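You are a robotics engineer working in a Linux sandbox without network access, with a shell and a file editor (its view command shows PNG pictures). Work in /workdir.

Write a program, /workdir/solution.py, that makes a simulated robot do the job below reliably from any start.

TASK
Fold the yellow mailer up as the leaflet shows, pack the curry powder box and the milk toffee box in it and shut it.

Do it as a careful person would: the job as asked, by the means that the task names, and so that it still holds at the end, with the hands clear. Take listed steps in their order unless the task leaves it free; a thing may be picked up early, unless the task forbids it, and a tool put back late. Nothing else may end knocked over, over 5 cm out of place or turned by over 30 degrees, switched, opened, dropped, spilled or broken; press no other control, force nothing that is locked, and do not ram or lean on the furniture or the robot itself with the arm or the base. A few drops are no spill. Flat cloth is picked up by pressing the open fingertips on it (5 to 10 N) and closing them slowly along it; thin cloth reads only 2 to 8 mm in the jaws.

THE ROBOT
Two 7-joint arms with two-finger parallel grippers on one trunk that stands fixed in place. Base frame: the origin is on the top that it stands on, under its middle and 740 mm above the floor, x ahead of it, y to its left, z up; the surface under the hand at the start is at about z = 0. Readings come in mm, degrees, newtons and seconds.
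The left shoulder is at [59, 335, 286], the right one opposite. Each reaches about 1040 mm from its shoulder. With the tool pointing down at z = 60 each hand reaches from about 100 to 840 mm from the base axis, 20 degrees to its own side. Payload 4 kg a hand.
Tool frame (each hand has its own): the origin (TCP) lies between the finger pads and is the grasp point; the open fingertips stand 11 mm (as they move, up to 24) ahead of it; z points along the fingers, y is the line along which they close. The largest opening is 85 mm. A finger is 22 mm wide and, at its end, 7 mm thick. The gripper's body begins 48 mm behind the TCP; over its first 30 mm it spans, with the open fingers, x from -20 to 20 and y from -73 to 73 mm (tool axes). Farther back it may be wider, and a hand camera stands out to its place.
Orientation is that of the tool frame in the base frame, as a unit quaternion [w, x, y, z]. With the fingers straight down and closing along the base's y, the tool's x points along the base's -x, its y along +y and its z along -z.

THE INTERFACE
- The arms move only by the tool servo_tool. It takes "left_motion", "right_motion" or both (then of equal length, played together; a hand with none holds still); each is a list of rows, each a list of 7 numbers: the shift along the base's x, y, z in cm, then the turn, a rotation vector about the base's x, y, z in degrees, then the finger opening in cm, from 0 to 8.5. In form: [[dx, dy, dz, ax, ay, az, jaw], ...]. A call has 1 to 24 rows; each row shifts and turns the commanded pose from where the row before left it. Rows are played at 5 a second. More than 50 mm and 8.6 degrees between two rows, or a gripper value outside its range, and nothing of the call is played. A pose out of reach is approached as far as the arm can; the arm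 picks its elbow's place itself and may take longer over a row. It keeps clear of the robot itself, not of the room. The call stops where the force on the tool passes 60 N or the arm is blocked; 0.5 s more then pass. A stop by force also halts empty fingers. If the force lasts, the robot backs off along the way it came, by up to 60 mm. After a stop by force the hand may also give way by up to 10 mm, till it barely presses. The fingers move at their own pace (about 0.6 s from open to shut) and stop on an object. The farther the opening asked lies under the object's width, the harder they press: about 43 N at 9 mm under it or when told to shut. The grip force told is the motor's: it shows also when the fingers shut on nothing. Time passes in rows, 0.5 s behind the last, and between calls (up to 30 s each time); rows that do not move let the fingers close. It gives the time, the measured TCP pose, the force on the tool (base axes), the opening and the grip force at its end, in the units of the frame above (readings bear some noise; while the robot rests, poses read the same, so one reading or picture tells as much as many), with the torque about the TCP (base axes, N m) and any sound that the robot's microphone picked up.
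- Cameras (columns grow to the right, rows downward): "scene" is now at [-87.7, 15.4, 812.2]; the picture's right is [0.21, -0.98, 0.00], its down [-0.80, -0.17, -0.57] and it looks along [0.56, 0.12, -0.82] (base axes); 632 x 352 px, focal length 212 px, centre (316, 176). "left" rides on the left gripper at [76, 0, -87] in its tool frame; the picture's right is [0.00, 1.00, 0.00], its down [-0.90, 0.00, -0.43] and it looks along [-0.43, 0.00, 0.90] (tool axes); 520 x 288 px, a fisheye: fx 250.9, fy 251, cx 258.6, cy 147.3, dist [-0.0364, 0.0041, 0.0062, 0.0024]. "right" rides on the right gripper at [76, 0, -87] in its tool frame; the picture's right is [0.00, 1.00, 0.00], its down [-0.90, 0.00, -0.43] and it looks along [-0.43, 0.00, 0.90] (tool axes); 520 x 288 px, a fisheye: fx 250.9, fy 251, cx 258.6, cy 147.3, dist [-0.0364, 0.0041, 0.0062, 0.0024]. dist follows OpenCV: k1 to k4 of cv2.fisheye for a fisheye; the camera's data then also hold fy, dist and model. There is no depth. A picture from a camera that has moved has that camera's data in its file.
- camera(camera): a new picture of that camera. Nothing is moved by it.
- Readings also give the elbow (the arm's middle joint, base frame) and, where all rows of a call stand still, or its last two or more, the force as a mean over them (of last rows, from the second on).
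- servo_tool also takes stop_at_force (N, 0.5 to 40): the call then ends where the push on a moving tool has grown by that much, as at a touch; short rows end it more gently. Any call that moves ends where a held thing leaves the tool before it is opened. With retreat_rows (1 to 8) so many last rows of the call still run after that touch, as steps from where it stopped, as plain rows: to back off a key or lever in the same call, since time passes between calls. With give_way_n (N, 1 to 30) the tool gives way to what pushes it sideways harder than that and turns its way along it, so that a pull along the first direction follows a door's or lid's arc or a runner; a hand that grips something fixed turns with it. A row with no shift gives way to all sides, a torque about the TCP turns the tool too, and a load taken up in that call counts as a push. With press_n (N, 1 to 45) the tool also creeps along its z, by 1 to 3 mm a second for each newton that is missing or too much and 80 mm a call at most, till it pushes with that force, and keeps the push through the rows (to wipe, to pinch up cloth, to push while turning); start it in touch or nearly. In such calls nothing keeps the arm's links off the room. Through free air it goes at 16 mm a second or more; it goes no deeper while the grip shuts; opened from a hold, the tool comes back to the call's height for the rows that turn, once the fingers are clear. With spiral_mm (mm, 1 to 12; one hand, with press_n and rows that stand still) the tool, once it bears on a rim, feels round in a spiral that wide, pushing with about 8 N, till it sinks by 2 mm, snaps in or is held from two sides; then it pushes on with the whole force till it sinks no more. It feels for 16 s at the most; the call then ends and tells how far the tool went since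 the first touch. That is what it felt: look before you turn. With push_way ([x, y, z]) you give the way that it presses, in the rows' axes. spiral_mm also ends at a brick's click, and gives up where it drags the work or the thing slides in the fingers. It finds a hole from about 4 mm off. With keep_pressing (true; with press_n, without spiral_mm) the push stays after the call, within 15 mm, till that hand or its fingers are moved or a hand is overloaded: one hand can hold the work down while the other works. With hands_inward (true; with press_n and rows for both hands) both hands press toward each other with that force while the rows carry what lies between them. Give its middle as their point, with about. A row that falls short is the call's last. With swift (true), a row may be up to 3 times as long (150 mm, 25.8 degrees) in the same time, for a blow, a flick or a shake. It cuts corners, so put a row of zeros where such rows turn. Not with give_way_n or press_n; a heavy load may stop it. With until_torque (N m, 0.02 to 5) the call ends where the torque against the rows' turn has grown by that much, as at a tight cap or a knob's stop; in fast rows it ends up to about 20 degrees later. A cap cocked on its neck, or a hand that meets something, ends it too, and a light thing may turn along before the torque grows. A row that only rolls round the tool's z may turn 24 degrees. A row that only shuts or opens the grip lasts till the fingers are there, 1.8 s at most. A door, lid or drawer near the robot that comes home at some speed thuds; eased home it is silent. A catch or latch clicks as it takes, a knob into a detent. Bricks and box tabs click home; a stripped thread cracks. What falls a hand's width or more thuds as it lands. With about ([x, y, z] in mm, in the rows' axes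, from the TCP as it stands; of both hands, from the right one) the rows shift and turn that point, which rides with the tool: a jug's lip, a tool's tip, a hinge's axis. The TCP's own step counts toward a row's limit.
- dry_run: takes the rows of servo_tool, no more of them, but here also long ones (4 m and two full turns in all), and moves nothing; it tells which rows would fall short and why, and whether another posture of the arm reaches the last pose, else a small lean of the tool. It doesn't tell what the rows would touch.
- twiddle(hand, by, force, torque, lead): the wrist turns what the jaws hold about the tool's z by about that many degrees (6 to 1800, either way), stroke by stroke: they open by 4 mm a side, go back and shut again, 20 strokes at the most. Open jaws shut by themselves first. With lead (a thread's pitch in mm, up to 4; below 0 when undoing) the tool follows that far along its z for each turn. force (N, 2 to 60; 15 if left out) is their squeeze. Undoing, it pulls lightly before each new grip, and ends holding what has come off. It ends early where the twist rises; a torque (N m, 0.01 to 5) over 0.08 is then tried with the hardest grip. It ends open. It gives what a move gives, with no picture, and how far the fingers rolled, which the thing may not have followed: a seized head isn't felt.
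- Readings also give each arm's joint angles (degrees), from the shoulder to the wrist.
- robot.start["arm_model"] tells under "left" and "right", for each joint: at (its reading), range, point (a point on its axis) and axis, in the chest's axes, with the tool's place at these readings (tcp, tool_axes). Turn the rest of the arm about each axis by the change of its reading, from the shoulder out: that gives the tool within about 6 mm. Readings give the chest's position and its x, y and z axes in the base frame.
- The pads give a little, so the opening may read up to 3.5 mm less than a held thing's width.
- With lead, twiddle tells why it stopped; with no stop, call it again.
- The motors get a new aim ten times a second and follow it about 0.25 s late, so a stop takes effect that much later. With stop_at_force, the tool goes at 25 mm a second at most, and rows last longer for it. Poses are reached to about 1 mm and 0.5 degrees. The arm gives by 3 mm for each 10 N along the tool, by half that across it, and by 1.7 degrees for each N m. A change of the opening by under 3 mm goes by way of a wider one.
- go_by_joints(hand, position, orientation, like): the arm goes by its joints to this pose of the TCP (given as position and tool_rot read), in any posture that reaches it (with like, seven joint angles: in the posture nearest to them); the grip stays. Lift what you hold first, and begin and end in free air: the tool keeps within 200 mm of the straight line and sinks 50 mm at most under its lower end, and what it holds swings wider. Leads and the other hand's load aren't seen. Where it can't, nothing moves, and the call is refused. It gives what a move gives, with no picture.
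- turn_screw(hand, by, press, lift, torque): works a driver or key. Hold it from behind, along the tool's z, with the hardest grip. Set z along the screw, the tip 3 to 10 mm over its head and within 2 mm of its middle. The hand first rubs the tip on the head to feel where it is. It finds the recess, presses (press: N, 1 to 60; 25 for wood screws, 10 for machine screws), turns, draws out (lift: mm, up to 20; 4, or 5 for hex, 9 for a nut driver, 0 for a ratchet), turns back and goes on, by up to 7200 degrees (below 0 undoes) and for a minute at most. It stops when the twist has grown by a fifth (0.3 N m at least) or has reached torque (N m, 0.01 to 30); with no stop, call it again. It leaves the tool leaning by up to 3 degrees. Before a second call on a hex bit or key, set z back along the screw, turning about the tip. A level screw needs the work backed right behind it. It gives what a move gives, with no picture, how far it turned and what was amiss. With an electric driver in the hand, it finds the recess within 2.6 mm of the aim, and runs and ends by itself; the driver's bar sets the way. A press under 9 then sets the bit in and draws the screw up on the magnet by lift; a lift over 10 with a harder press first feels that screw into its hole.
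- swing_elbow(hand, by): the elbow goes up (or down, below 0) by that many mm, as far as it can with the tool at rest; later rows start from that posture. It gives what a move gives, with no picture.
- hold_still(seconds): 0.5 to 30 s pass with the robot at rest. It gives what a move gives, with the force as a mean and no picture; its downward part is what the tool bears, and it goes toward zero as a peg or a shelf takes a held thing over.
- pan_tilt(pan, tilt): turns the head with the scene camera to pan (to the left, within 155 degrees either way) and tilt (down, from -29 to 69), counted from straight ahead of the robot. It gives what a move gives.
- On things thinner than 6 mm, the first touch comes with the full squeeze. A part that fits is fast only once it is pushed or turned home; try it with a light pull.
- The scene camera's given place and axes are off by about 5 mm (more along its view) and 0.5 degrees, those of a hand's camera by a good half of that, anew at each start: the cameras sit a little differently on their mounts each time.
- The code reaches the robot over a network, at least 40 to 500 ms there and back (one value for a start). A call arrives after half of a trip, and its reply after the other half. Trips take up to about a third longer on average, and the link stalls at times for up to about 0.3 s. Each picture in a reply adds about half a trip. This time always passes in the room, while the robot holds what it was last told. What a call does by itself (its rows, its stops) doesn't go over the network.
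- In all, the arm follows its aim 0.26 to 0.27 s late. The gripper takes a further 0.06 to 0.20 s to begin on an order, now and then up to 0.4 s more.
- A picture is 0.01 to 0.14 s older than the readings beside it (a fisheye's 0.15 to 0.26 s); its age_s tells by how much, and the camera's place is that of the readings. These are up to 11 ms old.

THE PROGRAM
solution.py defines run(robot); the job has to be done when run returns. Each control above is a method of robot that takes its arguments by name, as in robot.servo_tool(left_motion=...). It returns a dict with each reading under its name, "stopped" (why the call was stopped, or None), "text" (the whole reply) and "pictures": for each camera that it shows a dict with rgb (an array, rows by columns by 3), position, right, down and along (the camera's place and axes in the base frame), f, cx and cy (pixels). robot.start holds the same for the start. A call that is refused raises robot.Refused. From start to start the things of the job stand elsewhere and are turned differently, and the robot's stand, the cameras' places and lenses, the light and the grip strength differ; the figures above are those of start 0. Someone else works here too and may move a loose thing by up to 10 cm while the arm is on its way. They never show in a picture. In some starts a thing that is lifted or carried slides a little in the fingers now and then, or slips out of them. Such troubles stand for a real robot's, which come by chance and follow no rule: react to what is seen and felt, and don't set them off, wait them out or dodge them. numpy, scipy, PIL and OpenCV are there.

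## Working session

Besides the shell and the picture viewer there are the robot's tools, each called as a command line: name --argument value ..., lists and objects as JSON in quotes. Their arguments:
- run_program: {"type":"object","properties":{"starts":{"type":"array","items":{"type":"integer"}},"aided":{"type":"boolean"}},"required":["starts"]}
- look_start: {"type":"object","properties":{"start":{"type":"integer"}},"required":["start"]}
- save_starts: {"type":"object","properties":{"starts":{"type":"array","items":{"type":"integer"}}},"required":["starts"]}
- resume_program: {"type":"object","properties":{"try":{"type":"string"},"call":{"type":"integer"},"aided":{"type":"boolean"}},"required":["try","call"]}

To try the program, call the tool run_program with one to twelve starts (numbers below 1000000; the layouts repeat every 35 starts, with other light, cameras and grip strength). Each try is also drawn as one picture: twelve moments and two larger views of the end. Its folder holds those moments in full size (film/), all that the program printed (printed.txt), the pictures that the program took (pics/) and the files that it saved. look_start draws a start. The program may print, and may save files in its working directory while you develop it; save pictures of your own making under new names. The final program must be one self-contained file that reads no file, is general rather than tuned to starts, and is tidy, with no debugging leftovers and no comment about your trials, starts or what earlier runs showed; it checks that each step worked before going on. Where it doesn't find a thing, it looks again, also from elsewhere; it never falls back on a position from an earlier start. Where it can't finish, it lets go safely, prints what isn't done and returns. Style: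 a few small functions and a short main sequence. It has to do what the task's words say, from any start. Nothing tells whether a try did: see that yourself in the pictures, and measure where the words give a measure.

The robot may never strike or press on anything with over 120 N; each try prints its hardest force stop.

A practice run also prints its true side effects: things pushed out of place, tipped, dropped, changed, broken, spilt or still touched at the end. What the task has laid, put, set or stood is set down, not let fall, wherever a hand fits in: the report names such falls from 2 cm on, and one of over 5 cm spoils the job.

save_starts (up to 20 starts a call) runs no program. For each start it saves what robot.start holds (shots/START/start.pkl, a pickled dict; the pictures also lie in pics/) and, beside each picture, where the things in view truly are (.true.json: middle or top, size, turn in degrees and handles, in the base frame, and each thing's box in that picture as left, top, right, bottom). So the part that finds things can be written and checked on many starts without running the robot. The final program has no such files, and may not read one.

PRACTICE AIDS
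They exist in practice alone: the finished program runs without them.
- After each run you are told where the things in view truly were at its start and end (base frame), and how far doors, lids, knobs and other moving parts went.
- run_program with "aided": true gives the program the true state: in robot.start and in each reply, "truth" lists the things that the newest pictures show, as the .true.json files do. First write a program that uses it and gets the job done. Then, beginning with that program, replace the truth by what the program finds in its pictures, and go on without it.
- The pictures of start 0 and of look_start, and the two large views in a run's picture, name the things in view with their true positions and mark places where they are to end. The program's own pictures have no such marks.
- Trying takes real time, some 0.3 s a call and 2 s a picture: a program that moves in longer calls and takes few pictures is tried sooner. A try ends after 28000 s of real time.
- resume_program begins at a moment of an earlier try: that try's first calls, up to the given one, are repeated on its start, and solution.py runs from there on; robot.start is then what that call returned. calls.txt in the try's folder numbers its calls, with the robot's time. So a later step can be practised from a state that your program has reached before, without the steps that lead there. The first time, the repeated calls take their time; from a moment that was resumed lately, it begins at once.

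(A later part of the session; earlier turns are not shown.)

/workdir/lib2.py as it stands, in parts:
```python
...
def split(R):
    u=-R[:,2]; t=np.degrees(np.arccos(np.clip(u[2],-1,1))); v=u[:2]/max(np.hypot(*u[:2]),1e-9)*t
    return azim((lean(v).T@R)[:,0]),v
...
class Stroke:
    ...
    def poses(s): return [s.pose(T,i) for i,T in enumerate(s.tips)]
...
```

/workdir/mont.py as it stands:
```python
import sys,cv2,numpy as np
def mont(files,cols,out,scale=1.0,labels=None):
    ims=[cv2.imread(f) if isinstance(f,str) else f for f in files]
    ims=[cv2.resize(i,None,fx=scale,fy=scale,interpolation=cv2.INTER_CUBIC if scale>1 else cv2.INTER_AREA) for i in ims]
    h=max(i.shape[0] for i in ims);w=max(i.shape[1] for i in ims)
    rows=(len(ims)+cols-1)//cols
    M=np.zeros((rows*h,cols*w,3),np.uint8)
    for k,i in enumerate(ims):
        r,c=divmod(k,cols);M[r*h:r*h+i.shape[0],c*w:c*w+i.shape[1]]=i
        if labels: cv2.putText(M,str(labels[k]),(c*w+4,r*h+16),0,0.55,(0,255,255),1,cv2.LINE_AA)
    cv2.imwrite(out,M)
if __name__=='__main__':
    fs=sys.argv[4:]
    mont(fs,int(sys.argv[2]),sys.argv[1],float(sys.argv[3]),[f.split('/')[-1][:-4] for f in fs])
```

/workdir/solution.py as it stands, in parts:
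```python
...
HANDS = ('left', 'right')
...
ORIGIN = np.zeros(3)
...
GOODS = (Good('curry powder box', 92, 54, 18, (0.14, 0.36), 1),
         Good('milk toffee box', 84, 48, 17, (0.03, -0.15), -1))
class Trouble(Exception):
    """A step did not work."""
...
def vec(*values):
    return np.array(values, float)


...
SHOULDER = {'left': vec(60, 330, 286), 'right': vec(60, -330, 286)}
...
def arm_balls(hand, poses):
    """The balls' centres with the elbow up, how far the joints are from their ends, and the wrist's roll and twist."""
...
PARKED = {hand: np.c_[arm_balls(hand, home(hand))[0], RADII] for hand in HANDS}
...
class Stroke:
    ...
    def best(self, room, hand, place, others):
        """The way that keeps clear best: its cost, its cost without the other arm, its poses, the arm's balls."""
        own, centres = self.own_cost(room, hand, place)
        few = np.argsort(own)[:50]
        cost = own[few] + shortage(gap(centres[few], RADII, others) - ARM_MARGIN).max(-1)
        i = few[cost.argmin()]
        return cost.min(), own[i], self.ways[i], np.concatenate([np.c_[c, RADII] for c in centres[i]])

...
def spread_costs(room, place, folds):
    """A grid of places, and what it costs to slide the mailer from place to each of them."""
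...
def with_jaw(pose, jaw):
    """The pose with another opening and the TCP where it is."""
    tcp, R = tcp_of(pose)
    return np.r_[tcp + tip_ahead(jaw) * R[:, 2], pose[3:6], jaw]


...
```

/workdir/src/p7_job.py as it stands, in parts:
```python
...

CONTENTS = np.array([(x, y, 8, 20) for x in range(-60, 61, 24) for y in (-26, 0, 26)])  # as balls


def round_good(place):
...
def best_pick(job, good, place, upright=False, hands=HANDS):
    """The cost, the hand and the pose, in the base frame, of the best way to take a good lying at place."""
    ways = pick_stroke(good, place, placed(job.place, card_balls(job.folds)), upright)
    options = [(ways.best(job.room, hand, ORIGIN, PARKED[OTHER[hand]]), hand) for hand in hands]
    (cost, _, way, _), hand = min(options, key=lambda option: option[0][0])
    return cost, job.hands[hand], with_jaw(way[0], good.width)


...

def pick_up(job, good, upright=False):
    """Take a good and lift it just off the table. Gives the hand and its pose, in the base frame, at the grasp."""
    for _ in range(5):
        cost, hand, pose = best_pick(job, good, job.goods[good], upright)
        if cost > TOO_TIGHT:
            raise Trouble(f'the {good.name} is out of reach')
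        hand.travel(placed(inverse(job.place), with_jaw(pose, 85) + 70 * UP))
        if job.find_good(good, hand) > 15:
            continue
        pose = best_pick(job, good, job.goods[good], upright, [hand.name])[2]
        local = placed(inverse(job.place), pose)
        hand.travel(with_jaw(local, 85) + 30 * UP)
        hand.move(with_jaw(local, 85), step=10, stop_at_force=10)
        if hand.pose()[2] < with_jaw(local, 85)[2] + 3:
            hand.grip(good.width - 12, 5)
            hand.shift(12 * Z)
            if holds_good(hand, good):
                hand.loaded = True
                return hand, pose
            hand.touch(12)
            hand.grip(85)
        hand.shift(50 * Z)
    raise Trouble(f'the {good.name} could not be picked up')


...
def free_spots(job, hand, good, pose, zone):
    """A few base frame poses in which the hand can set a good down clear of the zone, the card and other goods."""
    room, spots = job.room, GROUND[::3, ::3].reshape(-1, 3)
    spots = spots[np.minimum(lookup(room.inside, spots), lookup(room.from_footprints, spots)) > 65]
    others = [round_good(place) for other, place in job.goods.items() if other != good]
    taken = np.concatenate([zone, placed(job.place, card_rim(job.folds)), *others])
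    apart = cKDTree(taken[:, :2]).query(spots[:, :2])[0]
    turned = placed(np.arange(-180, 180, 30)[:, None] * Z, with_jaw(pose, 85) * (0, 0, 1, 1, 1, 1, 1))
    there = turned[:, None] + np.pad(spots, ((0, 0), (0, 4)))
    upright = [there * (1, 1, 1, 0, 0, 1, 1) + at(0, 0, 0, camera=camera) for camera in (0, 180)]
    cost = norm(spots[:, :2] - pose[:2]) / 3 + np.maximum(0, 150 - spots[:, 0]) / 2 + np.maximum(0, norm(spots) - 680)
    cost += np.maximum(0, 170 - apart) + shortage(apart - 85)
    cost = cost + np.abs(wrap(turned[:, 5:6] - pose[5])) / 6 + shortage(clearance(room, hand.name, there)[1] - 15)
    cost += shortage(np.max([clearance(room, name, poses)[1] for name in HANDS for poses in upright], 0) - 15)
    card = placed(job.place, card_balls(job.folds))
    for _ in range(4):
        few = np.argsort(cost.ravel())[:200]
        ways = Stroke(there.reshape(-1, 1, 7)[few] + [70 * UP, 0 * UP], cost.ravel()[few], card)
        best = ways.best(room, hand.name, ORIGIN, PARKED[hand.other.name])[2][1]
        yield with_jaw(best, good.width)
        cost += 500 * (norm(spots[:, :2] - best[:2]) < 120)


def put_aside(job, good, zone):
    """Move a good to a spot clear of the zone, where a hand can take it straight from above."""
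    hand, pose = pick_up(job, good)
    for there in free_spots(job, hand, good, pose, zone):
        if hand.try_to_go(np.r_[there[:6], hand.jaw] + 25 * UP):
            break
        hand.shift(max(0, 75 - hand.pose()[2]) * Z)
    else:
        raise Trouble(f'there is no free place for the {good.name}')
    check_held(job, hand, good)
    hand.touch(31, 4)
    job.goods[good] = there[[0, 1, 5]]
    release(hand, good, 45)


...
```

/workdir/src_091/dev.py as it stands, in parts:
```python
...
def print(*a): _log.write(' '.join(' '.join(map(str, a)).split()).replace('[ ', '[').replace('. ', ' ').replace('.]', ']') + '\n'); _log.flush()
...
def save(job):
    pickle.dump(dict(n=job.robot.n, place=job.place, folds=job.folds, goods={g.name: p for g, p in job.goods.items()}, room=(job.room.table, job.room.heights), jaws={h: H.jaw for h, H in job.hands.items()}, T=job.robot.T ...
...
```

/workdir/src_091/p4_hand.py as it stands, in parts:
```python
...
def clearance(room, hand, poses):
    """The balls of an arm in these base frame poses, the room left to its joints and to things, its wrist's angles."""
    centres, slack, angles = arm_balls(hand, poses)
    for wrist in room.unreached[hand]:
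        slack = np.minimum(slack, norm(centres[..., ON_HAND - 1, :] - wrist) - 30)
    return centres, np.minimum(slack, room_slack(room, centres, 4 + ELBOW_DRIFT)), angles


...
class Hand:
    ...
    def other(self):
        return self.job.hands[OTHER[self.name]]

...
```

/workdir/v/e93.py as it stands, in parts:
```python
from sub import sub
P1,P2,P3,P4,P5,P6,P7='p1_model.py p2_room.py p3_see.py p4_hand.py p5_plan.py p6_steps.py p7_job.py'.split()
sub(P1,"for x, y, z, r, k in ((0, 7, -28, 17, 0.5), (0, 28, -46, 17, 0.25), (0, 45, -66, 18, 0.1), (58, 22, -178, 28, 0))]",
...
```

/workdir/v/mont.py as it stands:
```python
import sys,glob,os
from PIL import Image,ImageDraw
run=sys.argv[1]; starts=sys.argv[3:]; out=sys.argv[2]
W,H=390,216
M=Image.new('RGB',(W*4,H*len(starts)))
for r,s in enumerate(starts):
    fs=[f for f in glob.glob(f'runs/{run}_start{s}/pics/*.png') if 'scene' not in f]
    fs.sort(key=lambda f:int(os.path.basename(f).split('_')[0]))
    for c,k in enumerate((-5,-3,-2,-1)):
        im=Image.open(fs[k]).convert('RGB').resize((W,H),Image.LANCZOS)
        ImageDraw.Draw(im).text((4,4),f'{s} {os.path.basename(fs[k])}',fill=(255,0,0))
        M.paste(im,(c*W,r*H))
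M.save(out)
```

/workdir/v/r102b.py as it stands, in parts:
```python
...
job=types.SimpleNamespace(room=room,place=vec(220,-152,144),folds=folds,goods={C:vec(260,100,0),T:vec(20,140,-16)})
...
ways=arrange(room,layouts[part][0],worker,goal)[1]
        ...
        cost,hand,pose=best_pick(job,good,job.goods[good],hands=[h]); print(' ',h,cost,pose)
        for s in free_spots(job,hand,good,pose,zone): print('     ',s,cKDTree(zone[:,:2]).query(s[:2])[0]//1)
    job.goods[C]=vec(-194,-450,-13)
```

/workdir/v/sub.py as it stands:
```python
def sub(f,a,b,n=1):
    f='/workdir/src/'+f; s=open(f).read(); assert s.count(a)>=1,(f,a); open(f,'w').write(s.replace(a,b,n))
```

```bash
cd /workdir/v; python3 - <<'E'
from sub import sub
sub('p4_hand.py', """    centres, slack, angles = arm_balls(hand, poses)
    for wrist""", """    centres, slack, angles = arm_balls(hand, poses)
    outward = np.sign(SHOULDER[hand][1]) * poses[..., 1]
    slack = np.minimum(slack, np.maximum(poses[..., 0] + 100, outward))  # no reaching round the back of the trunk
    for wrist""")
sub('p7_job.py', "def pick_up(job, good, upright=False):", "def pick_up(job, good, upright=False, hands=HANDS):")
sub('p7_job.py', "best_pick(job, good, job.goods[good], upright)\n        if cost", "best_pick(job, good, job.goods[good], upright, hands)\n        if cost")
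sub('p7_job.py', '"""A few base frame poses in which the hand can set a good down clear of the zone, the card and other goods."""',
    '"""A few costs and base frame poses for the hand to set a good down clear of the zone, card and other goods."""')
sub('p7_job.py', """        best = ways.best(room, hand.name, ORIGIN, PARKED[hand.other.name])[2][1]
        yield with_jaw(best, good.width)
""", """        least, _, (_, best), _ = ways.best(room, hand.name, ORIGIN, PARKED[hand.other.name])
        yield least, with_jaw(best, good.width)
""")
sub('p7_job.py', """    hand, pose = pick_up(job, good)
    for there in free_spots(""", """    def effort(name):
        cost, hand, pose = best_pick(job, good, job.goods[good], hands=[name])
        return cost + max(0, next(free_spots(job, hand, good, pose, zone))[0] - FAIR_SPOT)

    hand, pose = pick_up(job, good, hands=[min(HANDS, key=effort)])
    for _, there in free_spots(""")
sub('p7_job.py', "  # as balls\n", "  # as balls\nFAIR_SPOT = 600  # the cost up to which a spot for a good has no say in the choice of the hand\n")
E
cd ..; cat src/p[0-9]*.py > solution.py; diff final_091.py solution.py; python -m pyflakes solution.py; awk 'length>120' solution.py; grep -n "clearance(" solution.py
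sed -i "s/for s in free_spots(job,hand,good,pose,zone): print('     ',s,/for c,s in free_spots(job,hand,good,pose,zone): print('     ',round(c),s,/" v/r102b.py
cat >> v/r102b.py <<'E'
import solution
def fake_pick(job,good,upright=False,hands=HANDS):
    print('chosen',good.name,hands); raise Trouble('x')
solution.pick_up=fake_pick
job.goods={C:vec(260,100,0),T:vec(20,140,-16)}
for good in GOODS:
    try: put_aside(job,good,zone)
    except Trouble: pass
    job.goods[C]=vec(200,720,-30)
job.goods[C]=vec(-194,-450,-13)
try: put_aside(job,T,zone)
except Trouble: pass
E
time python3 v/r102b.py
```

```text
745a746,747
>     outward = np.sign(SHOULDER[hand][1]) * poses[..., 1]
>     slack = np.minimum(slack, np.maximum(poses[..., 0] + 100, outward))  # no reaching round the back of the trunk
1676a1679
> FAIR_SPOT = 600  # the cost up to which a spot for a good has no say in the choice of the hand
1708c1711
< def pick_up(job, good, upright=False):
---
> def pick_up(job, good, upright=False, hands=HANDS):
1711c1714
<         cost, hand, pose = best_pick(job, good, job.goods[good], upright)
---
>         cost, hand, pose = best_pick(job, good, job.goods[good], upright, hands)
1750c1753
<     """A few base frame poses in which the hand can set a good down clear of the zone, the card and other goods."""
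---
>     """A few costs and base frame poses for the hand to set a good down clear of the zone, card and other goods."""
1767,1768c1770,1771
<         best = ways.best(room, hand.name, ORIGIN, PARKED[hand.other.name])[2][1]
<         yield with_jaw(best, good.width)
---
>         least, _, (_, best), _ = ways.best(room, hand.name, ORIGIN, PARKED[hand.other.name])
>         yield least, with_jaw(best, good.width)
1774,1775c1777,1782
<     hand, pose = pick_up(job, good)
<     for there in free_spots(job, hand, good, pose, zone):
---
>     def effort(name):
>         cost, hand, pose = best_pick(job, good, job.goods[good], hands=[name])
>         return cost + max(0, next(free_spots(job, hand, good, pose, zone))[0] - FAIR_SPOT)
> 
>     hand, pose = pick_up(job, good, hands=[min(HANDS, key=effort)])
>     for _, there in free_spots(job, hand, good, pose, zone):
743:def clearance(room, hand, poses):
1051:        centres, slack, (roll, twist) = clearance(room, hand, placed(place, self.keys))
1144:    hand_slack = [clearance(room, hand, placed(places[free], hold))[1] for hand in HANDS for hold in holds]
1764:    cost = cost + np.abs(wrap(turned[:, 5:6] - pose[5])) / 6 + shortage(clearance(room, hand.name, there)[1] - 15)
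1765:    cost += shortage(np.max([clearance(room, name, poses)[1] for name in HANDS for poses in upright], 0) - 15)
folding an ear [('back ear', 1)]
[220. 128.  54.] ('back ear', 1) left
curry powder box dist 2.8446466703321858
  left 0.0 [260. 100.   2.   0.   0.   0.  54.]
      280 [200. 720.   2.   0.   0. -30.  54.] 409.0
      438 [230. 840.   2.   0.   0.   0.  54.] 520.0
      780 [200. 720.   2.   0.   0. -30.  54.] 409.0
      903 [-160.  480.    2.    0.    0.   30.   54.] 339.0
  right 0.0 [260. 100.   2.   0.   0.   0.  54.]
      1949 [-190. -450.    2.    0.    0.  -30.   54.] 363.0
      2449 [-190. -450.    2.    0.    0.  -30.   54.] 363.0
      2949 [-190. -450.    2.    0.    0.  -30.   54.] 363.0
      3449 [-190. -450.    2.    0.    0.  -30.   54.] 363.0
milk toffee box dist 34.20227626884216
  left 76.17611596732087 [ 20. 140.   7.  29.  -8. -16.  48.]
      291 [226. 716.   7.  22.  21.  44.  48.] 400.0
      435 [225. 841.   7.  29.  -8. -16.  48.] 523.0
      791 [226. 716.   7.  22.  21.  44.  48.] 400.0
      935 [225. 841.   7.  29.  -8. -16.  48.] 523.0
  right 14.666666666666668 [ 20. 140.   4.  10.  -3. 164.  48.]
      4592 [-400. -418.    4.    2.  -10.  104.   48.] 536.0
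      4799 [199. 391.   4.   7.  -7. 134.  48.] 85.0
      5092 [-400. -418.    4.    2.  -10.  104.   48.] 536.0
      5299 [199. 391.   4.   7.  -7. 134.  48.] 85.0
chosen curry powder box ['left']
chosen milk toffee box ['left']
chosen milk toffee box ['left']
python3.13: No module named pyflakes

real	0m3.876s
user	0m3.858s
sys	0m0.184s
```

```bash
cd /workdir; cat src/p[0-9]*.py | cmp - solution.py && echo built; python3 -c "import solution; print('imports')"; cp solution.py final_093.py; ls runs | tail -3; sed -n 1140,1147p solution.py
cat >> v/r102b.py <<'E'
job.goods={C:vec(200,720,-30),T:vec(20,140,-16)}
cost,hand,pose=best_pick(job,T,job.goods[T],hands=['left'])
for c,s in free_spots(job,hand,T,pose,zone): print('second good',round(c),s)
print(spread_costs(room,job.place,folds)[1].shape)
E
python3 v/r102b.py | tail -6
```

```text
built
imports
092_start96
092_start98
092_start99
    slack[1:-1, 1:-1] = card_slack(room, places[1:-1, 1:-1].reshape(-1, 3), card_rim(folds)).reshape(34, 54, 24)
    free = slack > min(0, slack[tuple(start)]) - 6
    upright = mover(folds).ways[:, 0].mean(0) * (1, 1, 1, 0, 0, 0, 1)
    holds = [upright + at(0, 0, 0, camera=turned) for turned in (0, 180)]
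    hand_slack = [clearance(room, hand, placed(places[free], hold))[1] for hand in HANDS for hold in holds]
    toll = np.full(slack.shape, np.inf)
    toll[free] = 1 + (shortage(slack[free] - 5) + shortage(np.max(hand_slack, 0))) / 100
    cost, old = np.full(slack.shape, np.inf), None
chosen milk toffee box ['left']
second good 524 [225. 871.   7.  29.  -8. -16.  48.]
second good 1024 [225. 871.   7.  29.  -8. -16.  48.]
second good 1524 [225. 871.   7.  29.  -8. -16.  48.]
second good 2024 [225. 871.   7.  29.  -8. -16.  48.]
(36, 56, 24)
```

run_program --starts '[137,105,106,107,108,109,110,111,112,113,114]' --aided false

```text
start 137: the program ran to its end; ended at 2478 s after 1256 calls; force stops 0; side effects: none; picture: runs/093_start137/film.png
truly, at the start (base frame, mm): yellow mailer middle [184.0, -145.0, 2.0], turned 74.0 degrees; curry powder box middle [259.0, -370.0, 9.0], turned -33.0 degrees; yellow mailer inside top [180.0, -143.0, 3.0], turned 74.0 degrees; milk toffee box middle [20.0, 140.0, 9.0], turned -16.0 degrees; yellow mailer right front ear middle [291.0, -63.0, 2.0], turned to -0.0 degrees (shut 90.0, open 0.0); yellow mailer front wall middle [263.0, -167.0, 2.0], turned to 0.0 degrees (shut 90.0, open 0.0); yellow mailer left front ear middle [233.0, -270.0, 2.0], turned to -0.0 degrees (shut 90.0, open 0.0); yellow mailer right inner wall middle [234.0, 34.0, 2.0], turned to -0.0 degrees (shut 90.0, open 0.0); yellow mailer right wall top middle [225.0, 3.0, 2.0], turned to -0.0 degrees (shut 90.0, open 0.0); yellow mailer left inner wall middle [134.0, -323.0, 2.0], turned to -0.0 degrees (shut 90.0, open 0.0); yellow mailer right outer wall middle [216.0, -30.0, 2.0], turned to -0.0 degrees (shut 90.0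, open 0.0)
truly, at the end (base frame, mm): yellow mailer middle [220.0, 11.0, 2.0], turned -124.0 degrees; curry powder box middle [199.0, -26.0, 12.0], turned 146.0 degrees; yellow mailer inside top [223.0, 8.0, 3.0], turned -124.0 degrees; milk toffee box middle [245.0, 35.0, 12.0], turned 147.0 degrees; press stand middle [70.0, 800.0, 103.0], turned 90.0 degrees; dough roll middle [-5.0, 600.0, 32.0], turned 90.0 degrees; ring cradle middle [230.0, 560.0, 7.0], turned 94.0 degrees; dough saucer middle [-5.0, 600.0, 3.0], turned 90.0 degrees; leaflet middle [-179.0, 800.0, 133.0], turned 90.0 degrees
truly, parts that move: yellow mailer right front ear turns from 90 (shut) to 0 (open) degrees: -0 at the start, -78.3 to 164.6 on the way, 89.4 at the end; yellow mailer front wall turns from 90 (shut) to 0 (open) degrees: 0 at the start, 0 to 161.2 on the way, 89.3 at the end; yellow mailer left front ear turns from 90 (shut) to 0 (open) degrees: -0 at the start, -78.3 to 159.4 on the way, 89.4 at the end; yellow mailer right inner wall turns from 90 (shut) to 0 (open) degrees: -0 at the start, -0.1 to 140.4 on the way, 90.8 at the end; yellow mailer right wall top turns from 90 (shut) to 0 (open) degrees: -0 at the start, -0.1 to 92.4 on the way, 88.6 at the end; yellow mailer left inner wall turns from 90 (shut) to 0 (open) degrees: -0 at the start, -0.1 to 138.2 on the way, 91.5 at the end; yellow mailer right outer wall turns from 90 (shut) to 0 (open) degrees: -0 at the start, -0.2 to 90.5 on the way, 89.5 at the end; yellow mailer left outer wall turns from 90 (shut) to 0 (open) degrees: -0 at the start, -0.1 to 90.5 on the way, 89.5 at the end
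51 s: folding the front wall
276 s: lifting the lid
480 s: folding the back wall
604 s: folding an ear
722 s: folding an ear
857 s: folding an ear
    the milk toffee box slipped out of the fingers
939 s: folding an ear
    the milk toffee box slipped out of the fingers
1012 s: folding an ear
1161 s: folding an ear
1275 s: raising a side
1377 s: locking a side
1472 s: raising a side
1627 s: locking a side
1756 s: packing
1812 s: packing
1872 s: bending a wing
2019 s: bending a wing
2168 s: bending the tuck flap
2287 s: shutting the lid
The mailer is packed and shut. Its back wall and lid are folded by 91 and 87 degrees.

start 105: the program ran to its end; ended at 3021 s after 1387 calls; force stops 0; side effects: none; picture: runs/093_start105/film.png
truly, at the start (base frame, mm): yellow mailer middle [608.0, 417.0, 2.0], turned 174.0 degrees; curry powder box middle [795.0, 200.0, 9.0], turned -25.0 degrees; yellow mailer inside top [607.0, 413.0, 3.0], turned 174.0 degrees; milk toffee box middle [302.0, 297.0, 9.0], turned -159.0 degrees; leaflet middle [506.0, 59.0, 133.0], turned 177.0 degrees; yellow mailer right front ear middle [510.0, 509.0, 2.0], turned to -0.0 degrees (shut 90.0, open 0.0); leaflet middle [530.0, -162.0, 133.0], turned 0.0 degrees; yellow mailer right wall top middle [456.0, 434.0, 2.0], turned to 0.0 degrees (shut 90.0, open 0.0); yellow mailer right outer wall middle [489.0, 430.0, 2.0], turned to -0.0 degrees (shut 90.0, open 0.0); yellow mailer right inner wall middle [423.0, 438.0, 2.0], turned to 0.0 degrees (shut 90.0, open 0.0); yellow mailer front wall middle [617.0, 499.0, 2.0], turned to 0.0 degrees (shut 90.0, open 0.0); yellow mailer right back ear middle [492.0, 349.0, 2.0], turned to -0.0 degrees (shut 90.0, open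 0.0); yellow mailer tuck flap middle [582.0, 180.0, 2.0], turned to -0.0 degrees (shut 90.0, open 0.0); yellow mailer back wall middle [599.0, 336.0, 2.0], turned to 0.1 degrees (shut 90.0, open 0.0); yellow mailer left front ear middle [723.0, 486.0, 2.0], turned to -0.0 degrees (shut 90.0, open 0.0); yellow mailer right lid wing middle [491.0, 267.0, 2.0], turned to -0.0 degrees (shut 90.0, open 0.0)
truly, at the end (base frame, mm): wide pierced sleeve middle [195.0, -455.0, 38.0], turned 0.0 degrees; yellow mailer right wall top middle [378.0, 425.0, 63.0], turned to 88.4 degrees (shut 90.0, open 0.0)
truly, parts that move: yellow mailer right front ear turns from 90 (shut) to 0 (open) degrees: -0 at the start, -78.5 to 168.3 on the way, 89.4 at the end; yellow mailer right wall top turns from 90 (shut) to 0 (open) degrees: 0 at the start, -0.8 to 93.6 on the way, 88.4 at the end; yellow mailer right outer wall turns from 90 (shut) to 0 (open) degrees: -0 at the start, -0.1 to 90.5 on the way, 89.5 at the end; yellow mailer right inner wall turns from 90 (shut) to 0 (open) degrees: 0 at the start, 0 to 136.9 on the way, 90.9 at the end; yellow mailer front wall turns from 90 (shut) to 0 (open) degrees: 0 at the start, 0 to 161.2 on the way, 89.1 at the end; yellow mailer right back ear turns from 90 (shut) to 0 (open) degrees: -0 at the start, -32.7 to 171 on the way, 89.4 at the end; yellow mailer tuck flap turns from 90 (shut) to 0 (open) degrees: -0 at the start, -12.3 to 121 on the way, 88.2 at the end; yellow mailer back wall turns from 90 (shut) to 0 (open) degrees: 0.1 at the start, 0 to 149.8 on the way, 91.3 at the end
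61 s: folding the front wall
427 s: lifting the lid
669 s: folding the back wall
772 s: folding an ear
901 s: folding an ear
989 s: folding an ear
    the ear jammed
1251 s: folding an ear
1391 s: folding an ear
1556 s: raising a side
1723 s: locking a side
1936 s: raising a side
2094 s: locking a side
2203 s: packing
2264 s: packing
2385 s: bending a wing
2513 s: bending a wing
2669 s: bending the tuck flap
2799 s: shutting the lid
The mailer is packed and shut. Its back wall and lid are folded by 91 and 91 degrees.

start 106: the program ran to its end; ended at 2203 s after 1071 calls; force stops 0; side effects: none; picture: runs/093_start106/film.png
truly, at the start (base frame, mm): yellow mailer middle [209.0, 39.0, 2.0], turned 96.0 degrees; curry powder box middle [188.0, -357.0, 9.0], turned 165.0 degrees; yellow mailer inside top [205.0, 39.0, 3.0], turned 96.0 degrees; milk toffee box middle [213.0, 454.0, 9.0], turned 40.0 degrees; yellow mailer left front ear middle [300.0, -59.0, 2.0], turned to -0.0 degrees (shut 90.0, open 0.0); yellow mailer front wall middle [290.0, 48.0, 2.0], turned to 0.0 degrees (shut 90.0, open 0.0); yellow mailer left wall top middle [225.0, -113.0, 2.0], turned to -0.0 degrees (shut 90.0, open 0.0); yellow mailer left outer wall middle [221.0, -79.0, 2.0], turned to -0.0 degrees (shut 90.0, open 0.0); yellow mailer left inner wall middle [229.0, -146.0, 2.0], turned to -0.0 degrees (shut 90.0, open 0.0); yellow mailer right front ear middle [277.0, 155.0, 2.0], turned to -0.0 degrees (shut 90.0, open 0.0); yellow mailer left back ear middle [140.0, -77.0, 2.0], turned to 0.0 degrees (shut 90.0, open 0.0); yellow mailer back wall middle [127.0, 30.0, 2.0], turned to -0.0 degrees (shut 90.0, open 0.0)
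truly, at the end (base frame, mm): steel barrel middle [110.0, 600.0, 35.0], turned 90.0 degrees; brass die middle [110.0, 710.0, 11.0], turned 90.0 degrees; ring cradle middle [230.0, 660.0, 7.0], turned 94.0 degrees; dough roll middle [-5.0, 700.0, 32.0], turned 90.0 degrees; dough saucer middle [-5.0, 700.0, 3.0], turned 90.0 degrees; press stand middle [70.0, 900.0, 103.0], turned 90.0 degrees
truly, parts that move: yellow mailer left front ear turns from 90 (shut) to 0 (open) degrees: -0 at the start, -77.1 to 159 on the way, 89.4 at the end; yellow mailer front wall turns from 90 (shut) to 0 (open) degrees: 0 at the start, 0 to 160.8 on the way, 89.4 at the end; yellow mailer left wall top turns from 90 (shut) to 0 (open) degrees: -0 at the start, -1.2 to 92 on the way, 88.2 at the end; yellow mailer left outer wall turns from 90 (shut) to 0 (open) degrees: -0 at the start, -0.2 to 90.5 on the way, 89.5 at the end; yellow mailer left inner wall turns from 90 (shut) to 0 (open) degrees: -0 at the start, -0 to 137.3 on the way, 91.2 at the end; yellow mailer right front ear turns from 90 (shut) to 0 (open) degrees: -0 at the start, -77.1 to 161.9 on the way, 89.4 at the end; yellow mailer left back ear turns from 90 (shut) to 0 (open) degrees: 0 at the start, -29.8 to 171 on the way, 89.5 at the end; yellow mailer back wall turns from 90 (shut) to 0 (open) degrees: -0 at the start, -0 to 149.1 on the way, 91 at the end
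60 s: folding the front wall
240 s: lifting the lid
411 s: folding the back wall
527 s: folding an ear
639 s: folding an ear
726 s: folding an ear
818 s: folding an ear
928 s: raising a side
1039 s: locking a side
1140 s: raising a side
1280 s: locking a side
1440 s: packing
1546 s: packing
1627 s: bending a wing
1714 s: bending a wing
1874 s: bending the tuck flap
1988 s: shutting the lid
The mailer is packed and shut. Its back wall and lid are folded by 91 and 88 degrees.

start 107: the program ran to its end; ended at 2467 s after 1134 calls; force stops 0; side effects: none; picture: runs/093_start107/film.png
truly, at the start (base frame, mm): yellow mailer middle [494.0, 417.0, 2.0], turned 62.0 degrees; curry powder box middle [858.0, 375.0, 9.0], turned 176.0 degrees; yellow mailer inside top [490.0, 419.0, 3.0], turned 62.0 degrees; milk toffee box middle [304.0, 313.0, 9.0], turned -95.0 degrees; yellow mailer right lid wing middle [398.0, 582.0, 2.0], turned to 0.0 degrees (shut 90.0, open 0.0); yellow mailer right back ear middle [474.0, 550.0, 2.0], turned to 0.0 degrees (shut 90.0, open 0.0); leaflet middle [530.0, 46.0, 133.0], turned 180.0 degrees; yellow mailer right wall top middle [566.0, 552.0, 2.0], turned to -0.0 degrees (shut 90.0, open 0.0); yellow mailer right outer wall middle [550.0, 522.0, 2.0], turned to -0.0 degrees (shut 90.0, open 0.0); yellow mailer right inner wall middle [582.0, 581.0, 2.0], turned to -0.0 degrees (shut 90.0, open 0.0); yellow mailer lid middle [351.0, 494.0, 2.0], turned to -0.0 degrees (shut 90.0, open 0.0); yellow mailer back wall middle [421.0, 456.0, 2.0], turned to -0.0 degrees (shut 90.0, open 0.0); yellow mailer tuck flap middle [283.0, 530.0, 2.0], turned to -0.0 degrees (shut 90.0, open 0.0); yellow mailer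 right front ear middle [615.0, 473.0, 2.0], turned to -0.0 degrees (shut 90.0, open 0.0); leaflet middle [530.0, -162.0, 133.0], turned 0.0 degrees; yellow mailer left lid wing middle [303.0, 407.0, 2.0], turned to 0.0 degrees (shut 90.0, open 0.0)
truly, at the end (base frame, mm): wide pierced sleeve middle [195.0, -455.0, 38.0], turned 0.0 degrees
truly, parts that move: yellow mailer right lid wing turns from 90 (shut) to 0 (open) degrees: 0 at the start, -2.2 to 158.3 on the way, 90.9 at the end; yellow mailer right back ear turns from 90 (shut) to 0 (open) degrees: 0 at the start, -28.2 to 167.6 on the way, 89.4 at the end; yellow mailer right wall top turns from 90 (shut) to 0 (open) degrees: -0 at the start, -0.8 to 92.4 on the way, 87.7 at the end; yellow mailer right outer wall turns from 90 (shut) to 0 (open) degrees: -0 at the start, -0.1 to 90.5 on the way, 89.5 at the end; yellow mailer right inner wall turns from 90 (shut) to 0 (open) degrees: -0 at the start, -0.7 to 140.4 on the way, 91.6 at the end; yellow mailer lid turns from 90 (shut) to 0 (open) degrees: -0 at the start, -7 to 91.5 on the way, 91.5 at the end; yellow mailer back wall turns from 90 (shut) to 0 (open) degrees: -0 at the start, -0.1 to 148.6 on the way, 91.1 at the end; yellow mailer tuck flap turns from 90 (shut) to 0 (open) degrees: -0 at the start, -12.1 to 115.9 on the way, 88 at the end
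62 s: folding the front wall
296 s: lifting the lid
464 s: folding the back wall
564 s: folding an ear
663 s: folding an ear
834 s: folding an ear
923 s: folding an ear
1128 s: raising a side
1254 s: locking a side
1367 s: raising a side
1532 s: locking a side
1676 s: packing
1750 s: packing
1809 s: bending a wing
1954 s: bending a wing
2114 s: bending the tuck flap
2241 s: shutting the lid
The mailer is packed and shut. Its back wall and lid are folded by 91 and 91 degrees.

start 108: the simulator could not run this start; take another

start 109: the program ran to its end; ended at 2615 s after 1199 calls; force stops 0; side effects: none; picture: runs/093_start109/film.png
truly, at the start (base frame, mm): yellow mailer middle [536.0, 469.0, 2.0], turned -149.0 degrees; curry powder box middle [910.0, 434.0, 9.0], turned 114.0 degrees; yellow mailer inside top [538.0, 466.0, 3.0], turned -149.0 degrees; milk toffee box middle [228.0, 349.0, 9.0], turned 129.0 degrees; leaflet middle [530.0, 46.0, 133.0], turned 180.0 degrees; yellow mailer right front ear middle [402.0, 482.0, 2.0], turned to -0.0 degrees (shut 90.0, open 0.0); yellow mailer front wall middle [493.0, 539.0, 2.0], turned to 0.0 degrees (shut 90.0, open 0.0); yellow mailer right outer wall middle [434.0, 407.0, 2.0], turned to -0.0 degrees (shut 90.0, open 0.0); yellow mailer right wall top middle [405.0, 390.0, 2.0], turned to -0.0 degrees (shut 90.0, open 0.0); leaflet middle [530.0, -162.0, 133.0], turned 0.0 degrees; yellow mailer right inner wall middle [377.0, 373.0, 2.0], turned to -0.0 degrees (shut 90.0, open 0.0); yellow mailer right back ear middle [486.0, 345.0, 2.0], turned to 0.0 degrees (shut 90.0, open 0.0); yellow mailer back wall middle [578.0, 399.0, 2.0], turned to -0.0 degrees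 (shut 90.0, open 0.0); yellow mailer left front ear middle [586.0, 594.0, 2.0], turned to -0.0 degrees (shut 90.0, open 0.0); yellow mailer left outer wall middle [637.0, 531.0, 2.0], turned to -0.0 degrees (shut 90.0, open 0.0); yellow mailer left back ear middle [669.0, 456.0, 2.0], turned to 0.0 degrees (shut 90.0, open 0.0)
truly, at the end (base frame, mm): wide pierced sleeve middle [195.0, -455.0, 38.0], turned 0.0 degrees
truly, parts that move: yellow mailer right front ear turns from 90 (shut) to 0 (open) degrees: -0 at the start, -77.9 to 162.7 on the way, 89.4 at the end; yellow mailer front wall turns from 90 (shut) to 0 (open) degrees: 0 at the start, 0 to 161 on the way, 89.1 at the end; yellow mailer right outer wall turns from 90 (shut) to 0 (open) degrees: -0 at the start, -0.3 to 90.5 on the way, 89.5 at the end; yellow mailer right wall top turns from 90 (shut) to 0 (open) degrees: -0 at the start, -0.3 to 93.9 on the way, 88.9 at the end; yellow mailer right inner wall turns from 90 (shut) to 0 (open) degrees: -0 at the start, -0 to 138 on the way, 90.4 at the end; yellow mailer right back ear turns from 90 (shut) to 0 (open) degrees: 0 at the start, -21.9 to 171.5 on the way, 89.5 at the end; yellow mailer back wall turns from 90 (shut) to 0 (open) degrees: -0 at the start, -0.1 to 145.9 on the way, 91.3 at the end; yellow mailer left front ear turns from 90 (shut) to 0 (open) degrees: -0 at the start, -77.9 to 158.8 on the way, 89.4 at the end
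60 s: folding the front wall
260 s: lifting the lid
541 s: folding the back wall
644 s: folding an ear
    the ear jammed
782 s: folding an ear
918 s: folding an ear
1009 s: folding an ear
1115 s: folding an ear
1268 s: raising a side
1406 s: locking a side
1525 s: raising a side
1629 s: locking a side
1783 s: packing
1873 s: packing
1939 s: bending a wing
2096 s: bending a wing
2251 s: bending the tuck flap
2384 s: shutting the lid
The mailer is packed and shut. Its back wall and lid are folded by 91 and 89 degrees.

start 110: the program ran to its end; ended at 2476 s after 1192 calls; force stops 0; side effects: none; picture: runs/093_start110/film.png
truly, at the start (base frame, mm): yellow mailer middle [491.0, 438.0, 2.0], turned -176.0 degrees; curry powder box middle [904.0, 441.0, 9.0], turned -110.0 degrees; yellow mailer inside top [492.0, 434.0, 3.0], turned -176.0 degrees; milk toffee box middle [230.0, 393.0, 9.0], turned 71.0 degrees; leaflet middle [530.0, 46.0, 133.0], turned 180.0 degrees; yellow mailer right front ear middle [379.0, 511.0, 2.0], turned to -0.0 degrees (shut 90.0, open 0.0); yellow mailer front wall middle [486.0, 519.0, 2.0], turned to 0.0 degrees (shut 90.0, open 0.0); yellow mailer right outer wall middle [373.0, 430.0, 2.0], turned to -0.0 degrees (shut 90.0, open 0.0); yellow mailer right wall top middle [339.0, 428.0, 2.0], turned to -0.0 degrees (shut 90.0, open 0.0); yellow mailer right inner wall middle [306.0, 426.0, 2.0], turned to -0.0 degrees (shut 90.0, open 0.0); yellow mailer left front ear middle [593.0, 525.0, 2.0], turned to -0.0 degrees (shut 90.0, open 0.0); yellow mailer right back ear middle [389.0, 350.0, 2.0], turned to 0.0 degrees (shut 90.0, open 0.0); yellow mailer back wall middle [497.0, 356.0, 2.0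], turned to -0.0 degrees (shut 90.0, open 0.0); yellow mailer tuck flap middle [507.0, 199.0, 2.0], turned to -0.0 degrees (shut 90.0, open 0.0); leaflet middle [530.0, -162.0, 133.0], turned 0.0 degrees; yellow mailer left outer wall middle [610.0, 445.0, 2.0], turned to -0.0 degrees (shut 90.0, open 0.0)
truly, at the end (base frame, mm): yellow mailer middle [410.0, 252.0, 2.0], turned 155.0 degrees; curry powder box middle [376.0, 266.0, 12.0], turned 65.0 degrees; yellow mailer inside top [408.0, 248.0, 3.0], turned 155.0 degrees; milk toffee box middle [440.0, 232.0, 12.0], turned -114.0 degrees; wide pierced sleeve middle [195.0, -455.0, 38.0], turned 0.0 degrees
truly, parts that move: yellow mailer right front ear turns from 90 (shut) to 0 (open) degrees: -0 at the start, -78.9 to 168.5 on the way, 89.4 at the end; yellow mailer front wall turns from 90 (shut) to 0 (open) degrees: 0 at the start, 0 to 161.3 on the way, 90.2 at the end; yellow mailer right outer wall turns from 90 (shut) to 0 (open) degrees: -0 at the start, -0 to 90.5 on the way, 89.5 at the end; yellow mailer right wall top turns from 90 (shut) to 0 (open) degrees: -0 at the start, -0.1 to 94 on the way, 92.3 at the end; yellow mailer right inner wall turns from 90 (shut) to 0 (open) degrees: -0 at the start, -0.1 to 135.5 on the way, 87.1 at the end; yellow mailer left front ear turns from 90 (shut) to 0 (open) degrees: -0 at the start, -78.9 to 158.8 on the way, 89.4 at the end; yellow mailer right back ear turns from 90 (shut) to 0 (open) degrees: 0 at the start, -28.8 to 171.4 on the way, 89.4 at the end; yellow mailer back wall turns from 90 (shut) to 0 (open) degrees: -0 at the start, -0 to 148.8 on the way, 85.2 at the end
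56 s: folding the front wall
214 s: lifting the lid
452 s: folding the back wall
546 s: folding an ear
669 s: folding an ear
754 s: folding an ear
917 s: folding an ear
1064 s: raising a side
1182 s: locking a side
1366 s: raising a side
1487 s: locking a side
1634 s: packing
    the curry powder box slipped out of the fingers
1745 s: packing
1845 s: packing
    the milk toffee box slipped out of the fingers
1972 s: packing
    the milk toffee box slipped out of the fingers
2111 s: packing
    the left hand fell short: there is no free way
2266 s: packing
    the milk toffee box is not in the box
2442 s: packing
    the milk toffee box is out of reach
Stopped: packing did not work. Not done: packing, bending a wing, bending the tuck flap, shutting the lid, pressing the lid home

start 111: the program ran to its end; ended at 3197 s after 1357 calls; force stops 0; side effects: none; picture: runs/093_start111/film.png
truly, at the start (base frame, mm): yellow mailer middle [557.0, 417.0, 2.0], turned -163.0 degrees; curry powder box middle [828.0, 441.0, 9.0], turned 41.0 degrees; yellow mailer inside top [558.0, 413.0, 3.0], turned -163.0 degrees; milk toffee box middle [316.0, 311.0, 9.0], turned -67.0 degrees; leaflet middle [530.0, 46.0, 133.0], turned 180.0 degrees; yellow mailer right lid wing middle [509.0, 233.0, 2.0], turned to 0.0 degrees (shut 90.0, open 0.0); leaflet middle [530.0, -162.0, 133.0], turned 0.0 degrees; yellow mailer right front ear middle [431.0, 463.0, 2.0], turned to -0.0 degrees (shut 90.0, open 0.0); yellow mailer right back ear middle [477.0, 309.0, 2.0], turned to 0.0 degrees (shut 90.0, open 0.0); yellow mailer tuck flap middle [626.0, 188.0, 2.0], turned to -0.0 degrees (shut 90.0, open 0.0); yellow mailer right wall top middle [411.0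, 373.0, 2.0], turned to -0.0 degrees (shut 90.0, open 0.0); yellow mailer right inner wall middle [379.0, 364.0, 2.0], turned to -0.0 degrees (shut 90.0, open 0.0); yellow mailer right outer wall middle [443.0, 383.0, 2.0], turned to -0.0 degrees (shut 90.0, open 0.0); yellow mailer front wall middle [534.0, 495.0, 2.0], turned to 0.0 degrees (shut 90.0, open 0.0); yellow mailer lid middle [604.0, 262.0, 2.0], turned to -0.0 degrees (shut 90.0, open 0.0); yellow mailer back wall middle [581.0, 338.0, 2.0], turned to -0.0 degrees (shut 90.0, open 0.0)
truly, at the end (base frame, mm): wide pierced sleeve middle [195.0, -455.0, 38.0], turned 0.0 degrees; yellow mailer right wall top middle [393.0, 444.0, 63.0], turned to 88.6 degrees (shut 90.0, open 0.0)
truly, parts that move: yellow mailer right lid wing turns from 90 (shut) to 0 (open) degrees: 0 at the start, -5.7 to 163.9 on the way, 95.2 at the end; yellow mailer right front ear turns from 90 (shut) to 0 (open) degrees: -0 at the start, -76 to 162.4 on the way, 89.4 at the end; yellow mailer right back ear turns from 90 (shut) to 0 (open) degrees: 0 at the start, -30.3 to 172 on the way, 89.5 at the end; yellow mailer tuck flap turns from 90 (shut) to 0 (open) degrees: -0 at the start, -11.6 to 117.2 on the way, 88.1 at the end; yellow mailer right wall top turns from 90 (shut) to 0 (open) degrees: -0 at the start, -0.3 to 93.9 on the way, 88.6 at the end; yellow mailer right inner wall turns from 90 (shut) to 0 (open) degrees: -0 at the start, -0 to 134.1 on the way, 90.7 at the end; yellow mailer right outer wall turns from 90 (shut) to 0 (open) degrees: -0 at the start, -0.1 to 90.5 on the way, 89.5 at the end; yellow mailer front wall turns from 90 (shut) to 0 (open) degrees: 0 at the start, 0 to 160.5 on the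 way, 89.2 at the end
64 s: folding the front wall
    the curry powder box slipped out of the fingers
164 s: folding the front wall
441 s: lifting the lid
700 s: folding the back wall
815 s: folding an ear
    the ear jammed
957 s: folding an ear
1099 s: folding an ear
1197 s: folding an ear
1374 s: folding an ear
1584 s: raising a side
1758 s: locking a side
1921 s: raising a side
2121 s: locking a side
2293 s: packing
2363 s: packing
2486 s: bending a wing
2658 s: bending a wing
2824 s: bending the tuck flap
2964 s: shutting the lid
The mailer is packed and shut. Its back wall and lid are folded by 91 and 91 degrees.

start 112: the program ran to its end; ended at 2336 s after 1170 calls; force stops 0; side effects: none; picture: runs/093_start112/film.png
truly, at the start (base frame, mm): yellow mailer middle [468.0, 426.0, 2.0], turned -179.0 degrees; curry powder box middle [834.0, 401.0, 9.0], turned -84.0 degrees; yellow mailer inside top [468.0, 422.0, 3.0], turned -179.0 degrees; milk toffee box middle [274.0, 320.0, 9.0], turned -6.0 degrees; leaflet middle [530.0, 46.0, 133.0], turned -180.0 degrees; leaflet middle [530.0, -161.0, 133.0], turned 0.0 degrees; yellow mailer front wall middle [468.0, 508.0, 2.0], turned to 0.0 degrees (shut 90.0, open 0.0); yellow mailer right front ear middle [360.0, 505.0, 2.0], turned to -0.0 degrees (shut 90.0, open 0.0); yellow mailer left front ear middle [575.0, 507.0, 2.0], turned to -0.0 degrees (shut 90.0, open 0.0); yellow mailer right outer wall middle [349.0, 425.0, 2.0], turned to -0.0 degrees (shut 90.0, open 0.0); yellow mailer left outer wall middle [587.0, 427.0, 2.0], turned to -0.0 degrees (shut 90.0, open 0.0); yellow mailer tuck flap middle [471.0, 187.0, 2.0], turned to -0.0 degrees (shut 90.0, open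 0.0); yellow mailer back wall middle [469.0, 344.0, 2.0], turned to -0.0 degrees (shut 90.0, open 0.0); yellow mailer right wall top middle [315.0, 424.0, 2.0], turned to -0.0 degrees (shut 90.0, open 0.0); yellow mailer left wall top middle [621.0, 427.0, 2.0], turned to -0.0 degrees (shut 90.0, open 0.0); yellow mailer right back ear middle [362.0, 344.0, 2.0], turned to 0.0 degrees (shut 90.0, open 0.0)
truly, at the end (base frame, mm): wide pierced sleeve middle [195.0, -455.0, 38.0], turned 0.0 degrees; yellow mailer right wall top middle [334.0, 393.0, 63.0], turned to 88.5 degrees (shut 90.0, open 0.0)
truly, parts that move: yellow mailer front wall turns from 90 (shut) to 0 (open) degrees: 0 at the start, 0 to 161.2 on the way, 89.5 at the end; yellow mailer right front ear turns from 90 (shut) to 0 (open) degrees: -0 at the start, -78.5 to 166 on the way, 89.4 at the end; yellow mailer left front ear turns from 90 (shut) to 0 (open) degrees: -0 at the start, -78.5 to 159.1 on the way, 89.4 at the end; yellow mailer right outer wall turns from 90 (shut) to 0 (open) degrees: -0 at the start, -0 to 90.5 on the way, 89.5 at the end; yellow mailer left outer wall turns from 90 (shut) to 0 (open) degrees: -0 at the start, -0.2 to 90.5 on the way, 89.6 at the end; yellow mailer tuck flap turns from 90 (shut) to 0 (open) degrees: -0 at the start, -11.8 to 116 on the way, 87.8 at the end; yellow mailer back wall turns from 90 (shut) to 0 (open) degrees: -0 at the start, -0 to 149.1 on the way, 90.9 at the end; yellow mailer right wall top turns from 90 (shut) to 0 (open) degrees: -0 at the start, -0 to 93.9 on the way, 88.5 at the end
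53 s: folding the front wall
210 s: lifting the lid
423 s: folding the back wall
512 s: folding an ear
632 s: folding an ear
714 s: folding an ear
861 s: folding an ear
1004 s: raising a side
1154 s: locking a side
1334 s: raising a side
1481 s: locking a side
1584 s: packing
1661 s: packing
1722 s: bending a wing
1862 s: bending a wing
2005 s: bending the tuck flap
2124 s: shutting the lid
The mailer is packed and shut. Its back wall and lid are folded by 90 and 90 degrees.

start 113: the simulator could not run this start; take another

start 114: the program ran to its end; ended at 2338 s after 1178 calls; force stops 0; side effects: none; picture: runs/093_start114/film.png
truly, at the start (base frame, mm): yellow mailer middle [605.0, 432.0, 2.0], turned -138.0 degrees; curry powder box middle [882.0, 366.0, 9.0], turned -32.0 degrees; yellow mailer inside top [607.0, 429.0, 3.0], turned -138.0 degrees; milk toffee box middle [199.0, 357.0, 9.0], turned -169.0 degrees; leaflet middle [549.0, 54.0, 133.0], turned -180.0 degrees; leaflet middle [530.0, -162.0, 133.0], turned 0.0 degrees; yellow mailer front wall middle [550.0, 493.0, 2.0], turned to 0.0 degrees (shut 90.0, open 0.0); yellow mailer right front ear middle [471.0, 421.0, 2.0], turned to -0.0 degrees (shut 90.0, open 0.0); yellow mailer left front ear middle [631.0, 564.0, 2.0], turned to -0.0 degrees (shut 90.0, open 0.0); yellow mailer right outer wall middle [516.0, 353.0, 2.0], turned to -0.0 degrees (shut 90.0, open 0.0); yellow mailer left outer wall middle [693.0, 512.0, 2.0], turned to -0.0 degrees (shut 90.0, open 0.0); yellow mailer right wall top middle [491.0, 330.0, 2.0], turned to -0.0 degrees (shut 90.0, open 0.0); yellow mailer left wall top middle [719.0, 534.0, 2.0], turned to -0.0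 degrees (shut 90.0, open 0.0); yellow mailer right inner wall middle [466.0, 309.0, 2.0], turned to -0.0 degrees (shut 90.0, open 0.0); yellow mailer left inner wall middle [743.0, 556.0, 2.0], turned to -0.0 degrees (shut 90.0, open 0.0); heat shield middle [325.0, -340.0, 46.0], turned 0.0 degrees
truly, at the end (base frame, mm): wide pierced sleeve middle [195.0, -455.0, 38.0], turned 0.0 degrees
truly, parts that move: yellow mailer front wall turns from 90 (shut) to 0 (open) degrees: 0 at the start, 0 to 160.4 on the way, 89.1 at the end; yellow mailer right front ear turns from 90 (shut) to 0 (open) degrees: -0 at the start, -75.7 to 162.7 on the way, 89.4 at the end; yellow mailer left front ear turns from 90 (shut) to 0 (open) degrees: -0 at the start, -75.7 to 158.4 on the way, 89.4 at the end; yellow mailer right outer wall turns from 90 (shut) to 0 (open) degrees: -0 at the start, -0 to 90.5 on the way, 89.5 at the end; yellow mailer left outer wall turns from 90 (shut) to 0 (open) degrees: -0 at the start, -0.2 to 90.5 on the way, 89.5 at the end; yellow mailer right wall top turns from 90 (shut) to 0 (open) degrees: -0 at the start, -0.4 to 94.2 on the way, 88.8 at the end; yellow mailer left wall top turns from 90 (shut) to 0 (open) degrees: -0 at the start, -0 to 91.9 on the way, 87.6 at the end; yellow mailer right inner wall turns from 90 (shut) to 0 (open) degrees: -0 at the start, -0 to 140.4 on the way, 90.5 at the end
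57 s: folding the front wall
305 s: lifting the lid
495 s: folding the back wall
590 s: folding an ear
708 s: folding an ear
796 s: folding an ear
947 s: folding an ear
1095 s: raising a side
1215 s: locking a side
1314 s: raising a side
1442 s: locking a side
1590 s: packing
1652 s: packing
1718 s: bending a wing
1865 s: bending a wing
1995 s: bending the tuck flap
2124 s: shutting the lid
The mailer is packed and shut. Its back wall and lid are folded by 91 and 90 degrees.
```

```bash
cd /workdir; cmp solution.py final_093.py && echo same; python3 v/mont.py 093 v/m1.png 137 105 106 107; python3 v/mont.py 093 v/m2.png 109 111 112 114
python3 - <<'E'
import glob,os
from PIL import Image,ImageDraw
fs=[f for f in glob.glob('runs/093_start110/pics/*.png') if 'scene' not in f]
fs.sort(key=lambda f:int(os.path.basename(f).split('_')[0]))
fs=fs[-16:]
M=Image.new('RGB',(1560,864))
for i,f in enumerate(fs):
    im=Image.open(f).convert('RGB').resize((390,216),Image.LANCZOS); ImageDraw.Draw(im).text((4,4),os.path.basename(f),fill=(255,0,0)); M.paste(im,(i%4*390,i//4*216))
M.save('v/m.png')
E
awk '$2>2260 && $3=="s" && $4=="camera"' runs/093_start110/calls.txt | tr '\n' ';'
```

```text
same
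1087 2265.9 s camera;1097 2290.8 s camera;1124 2342.4 s camera;1125 2342.6 s camera;1129 2354.6 s camera;1134 2365.7 s camera;1154 2407.9 s camera;1159 2415.7 s camera;1161 2418.4 s camera;1163 2420.5 s camera;1164 2420.7 s camera;1165 2421.0 s camera;1169 2429.9 s camera;1170 2430.1 s camera;1174 2442.1 s camera;1178 2454.7 s camera;1179 2455.0 s camera;1183 2466.9 s camera;
```

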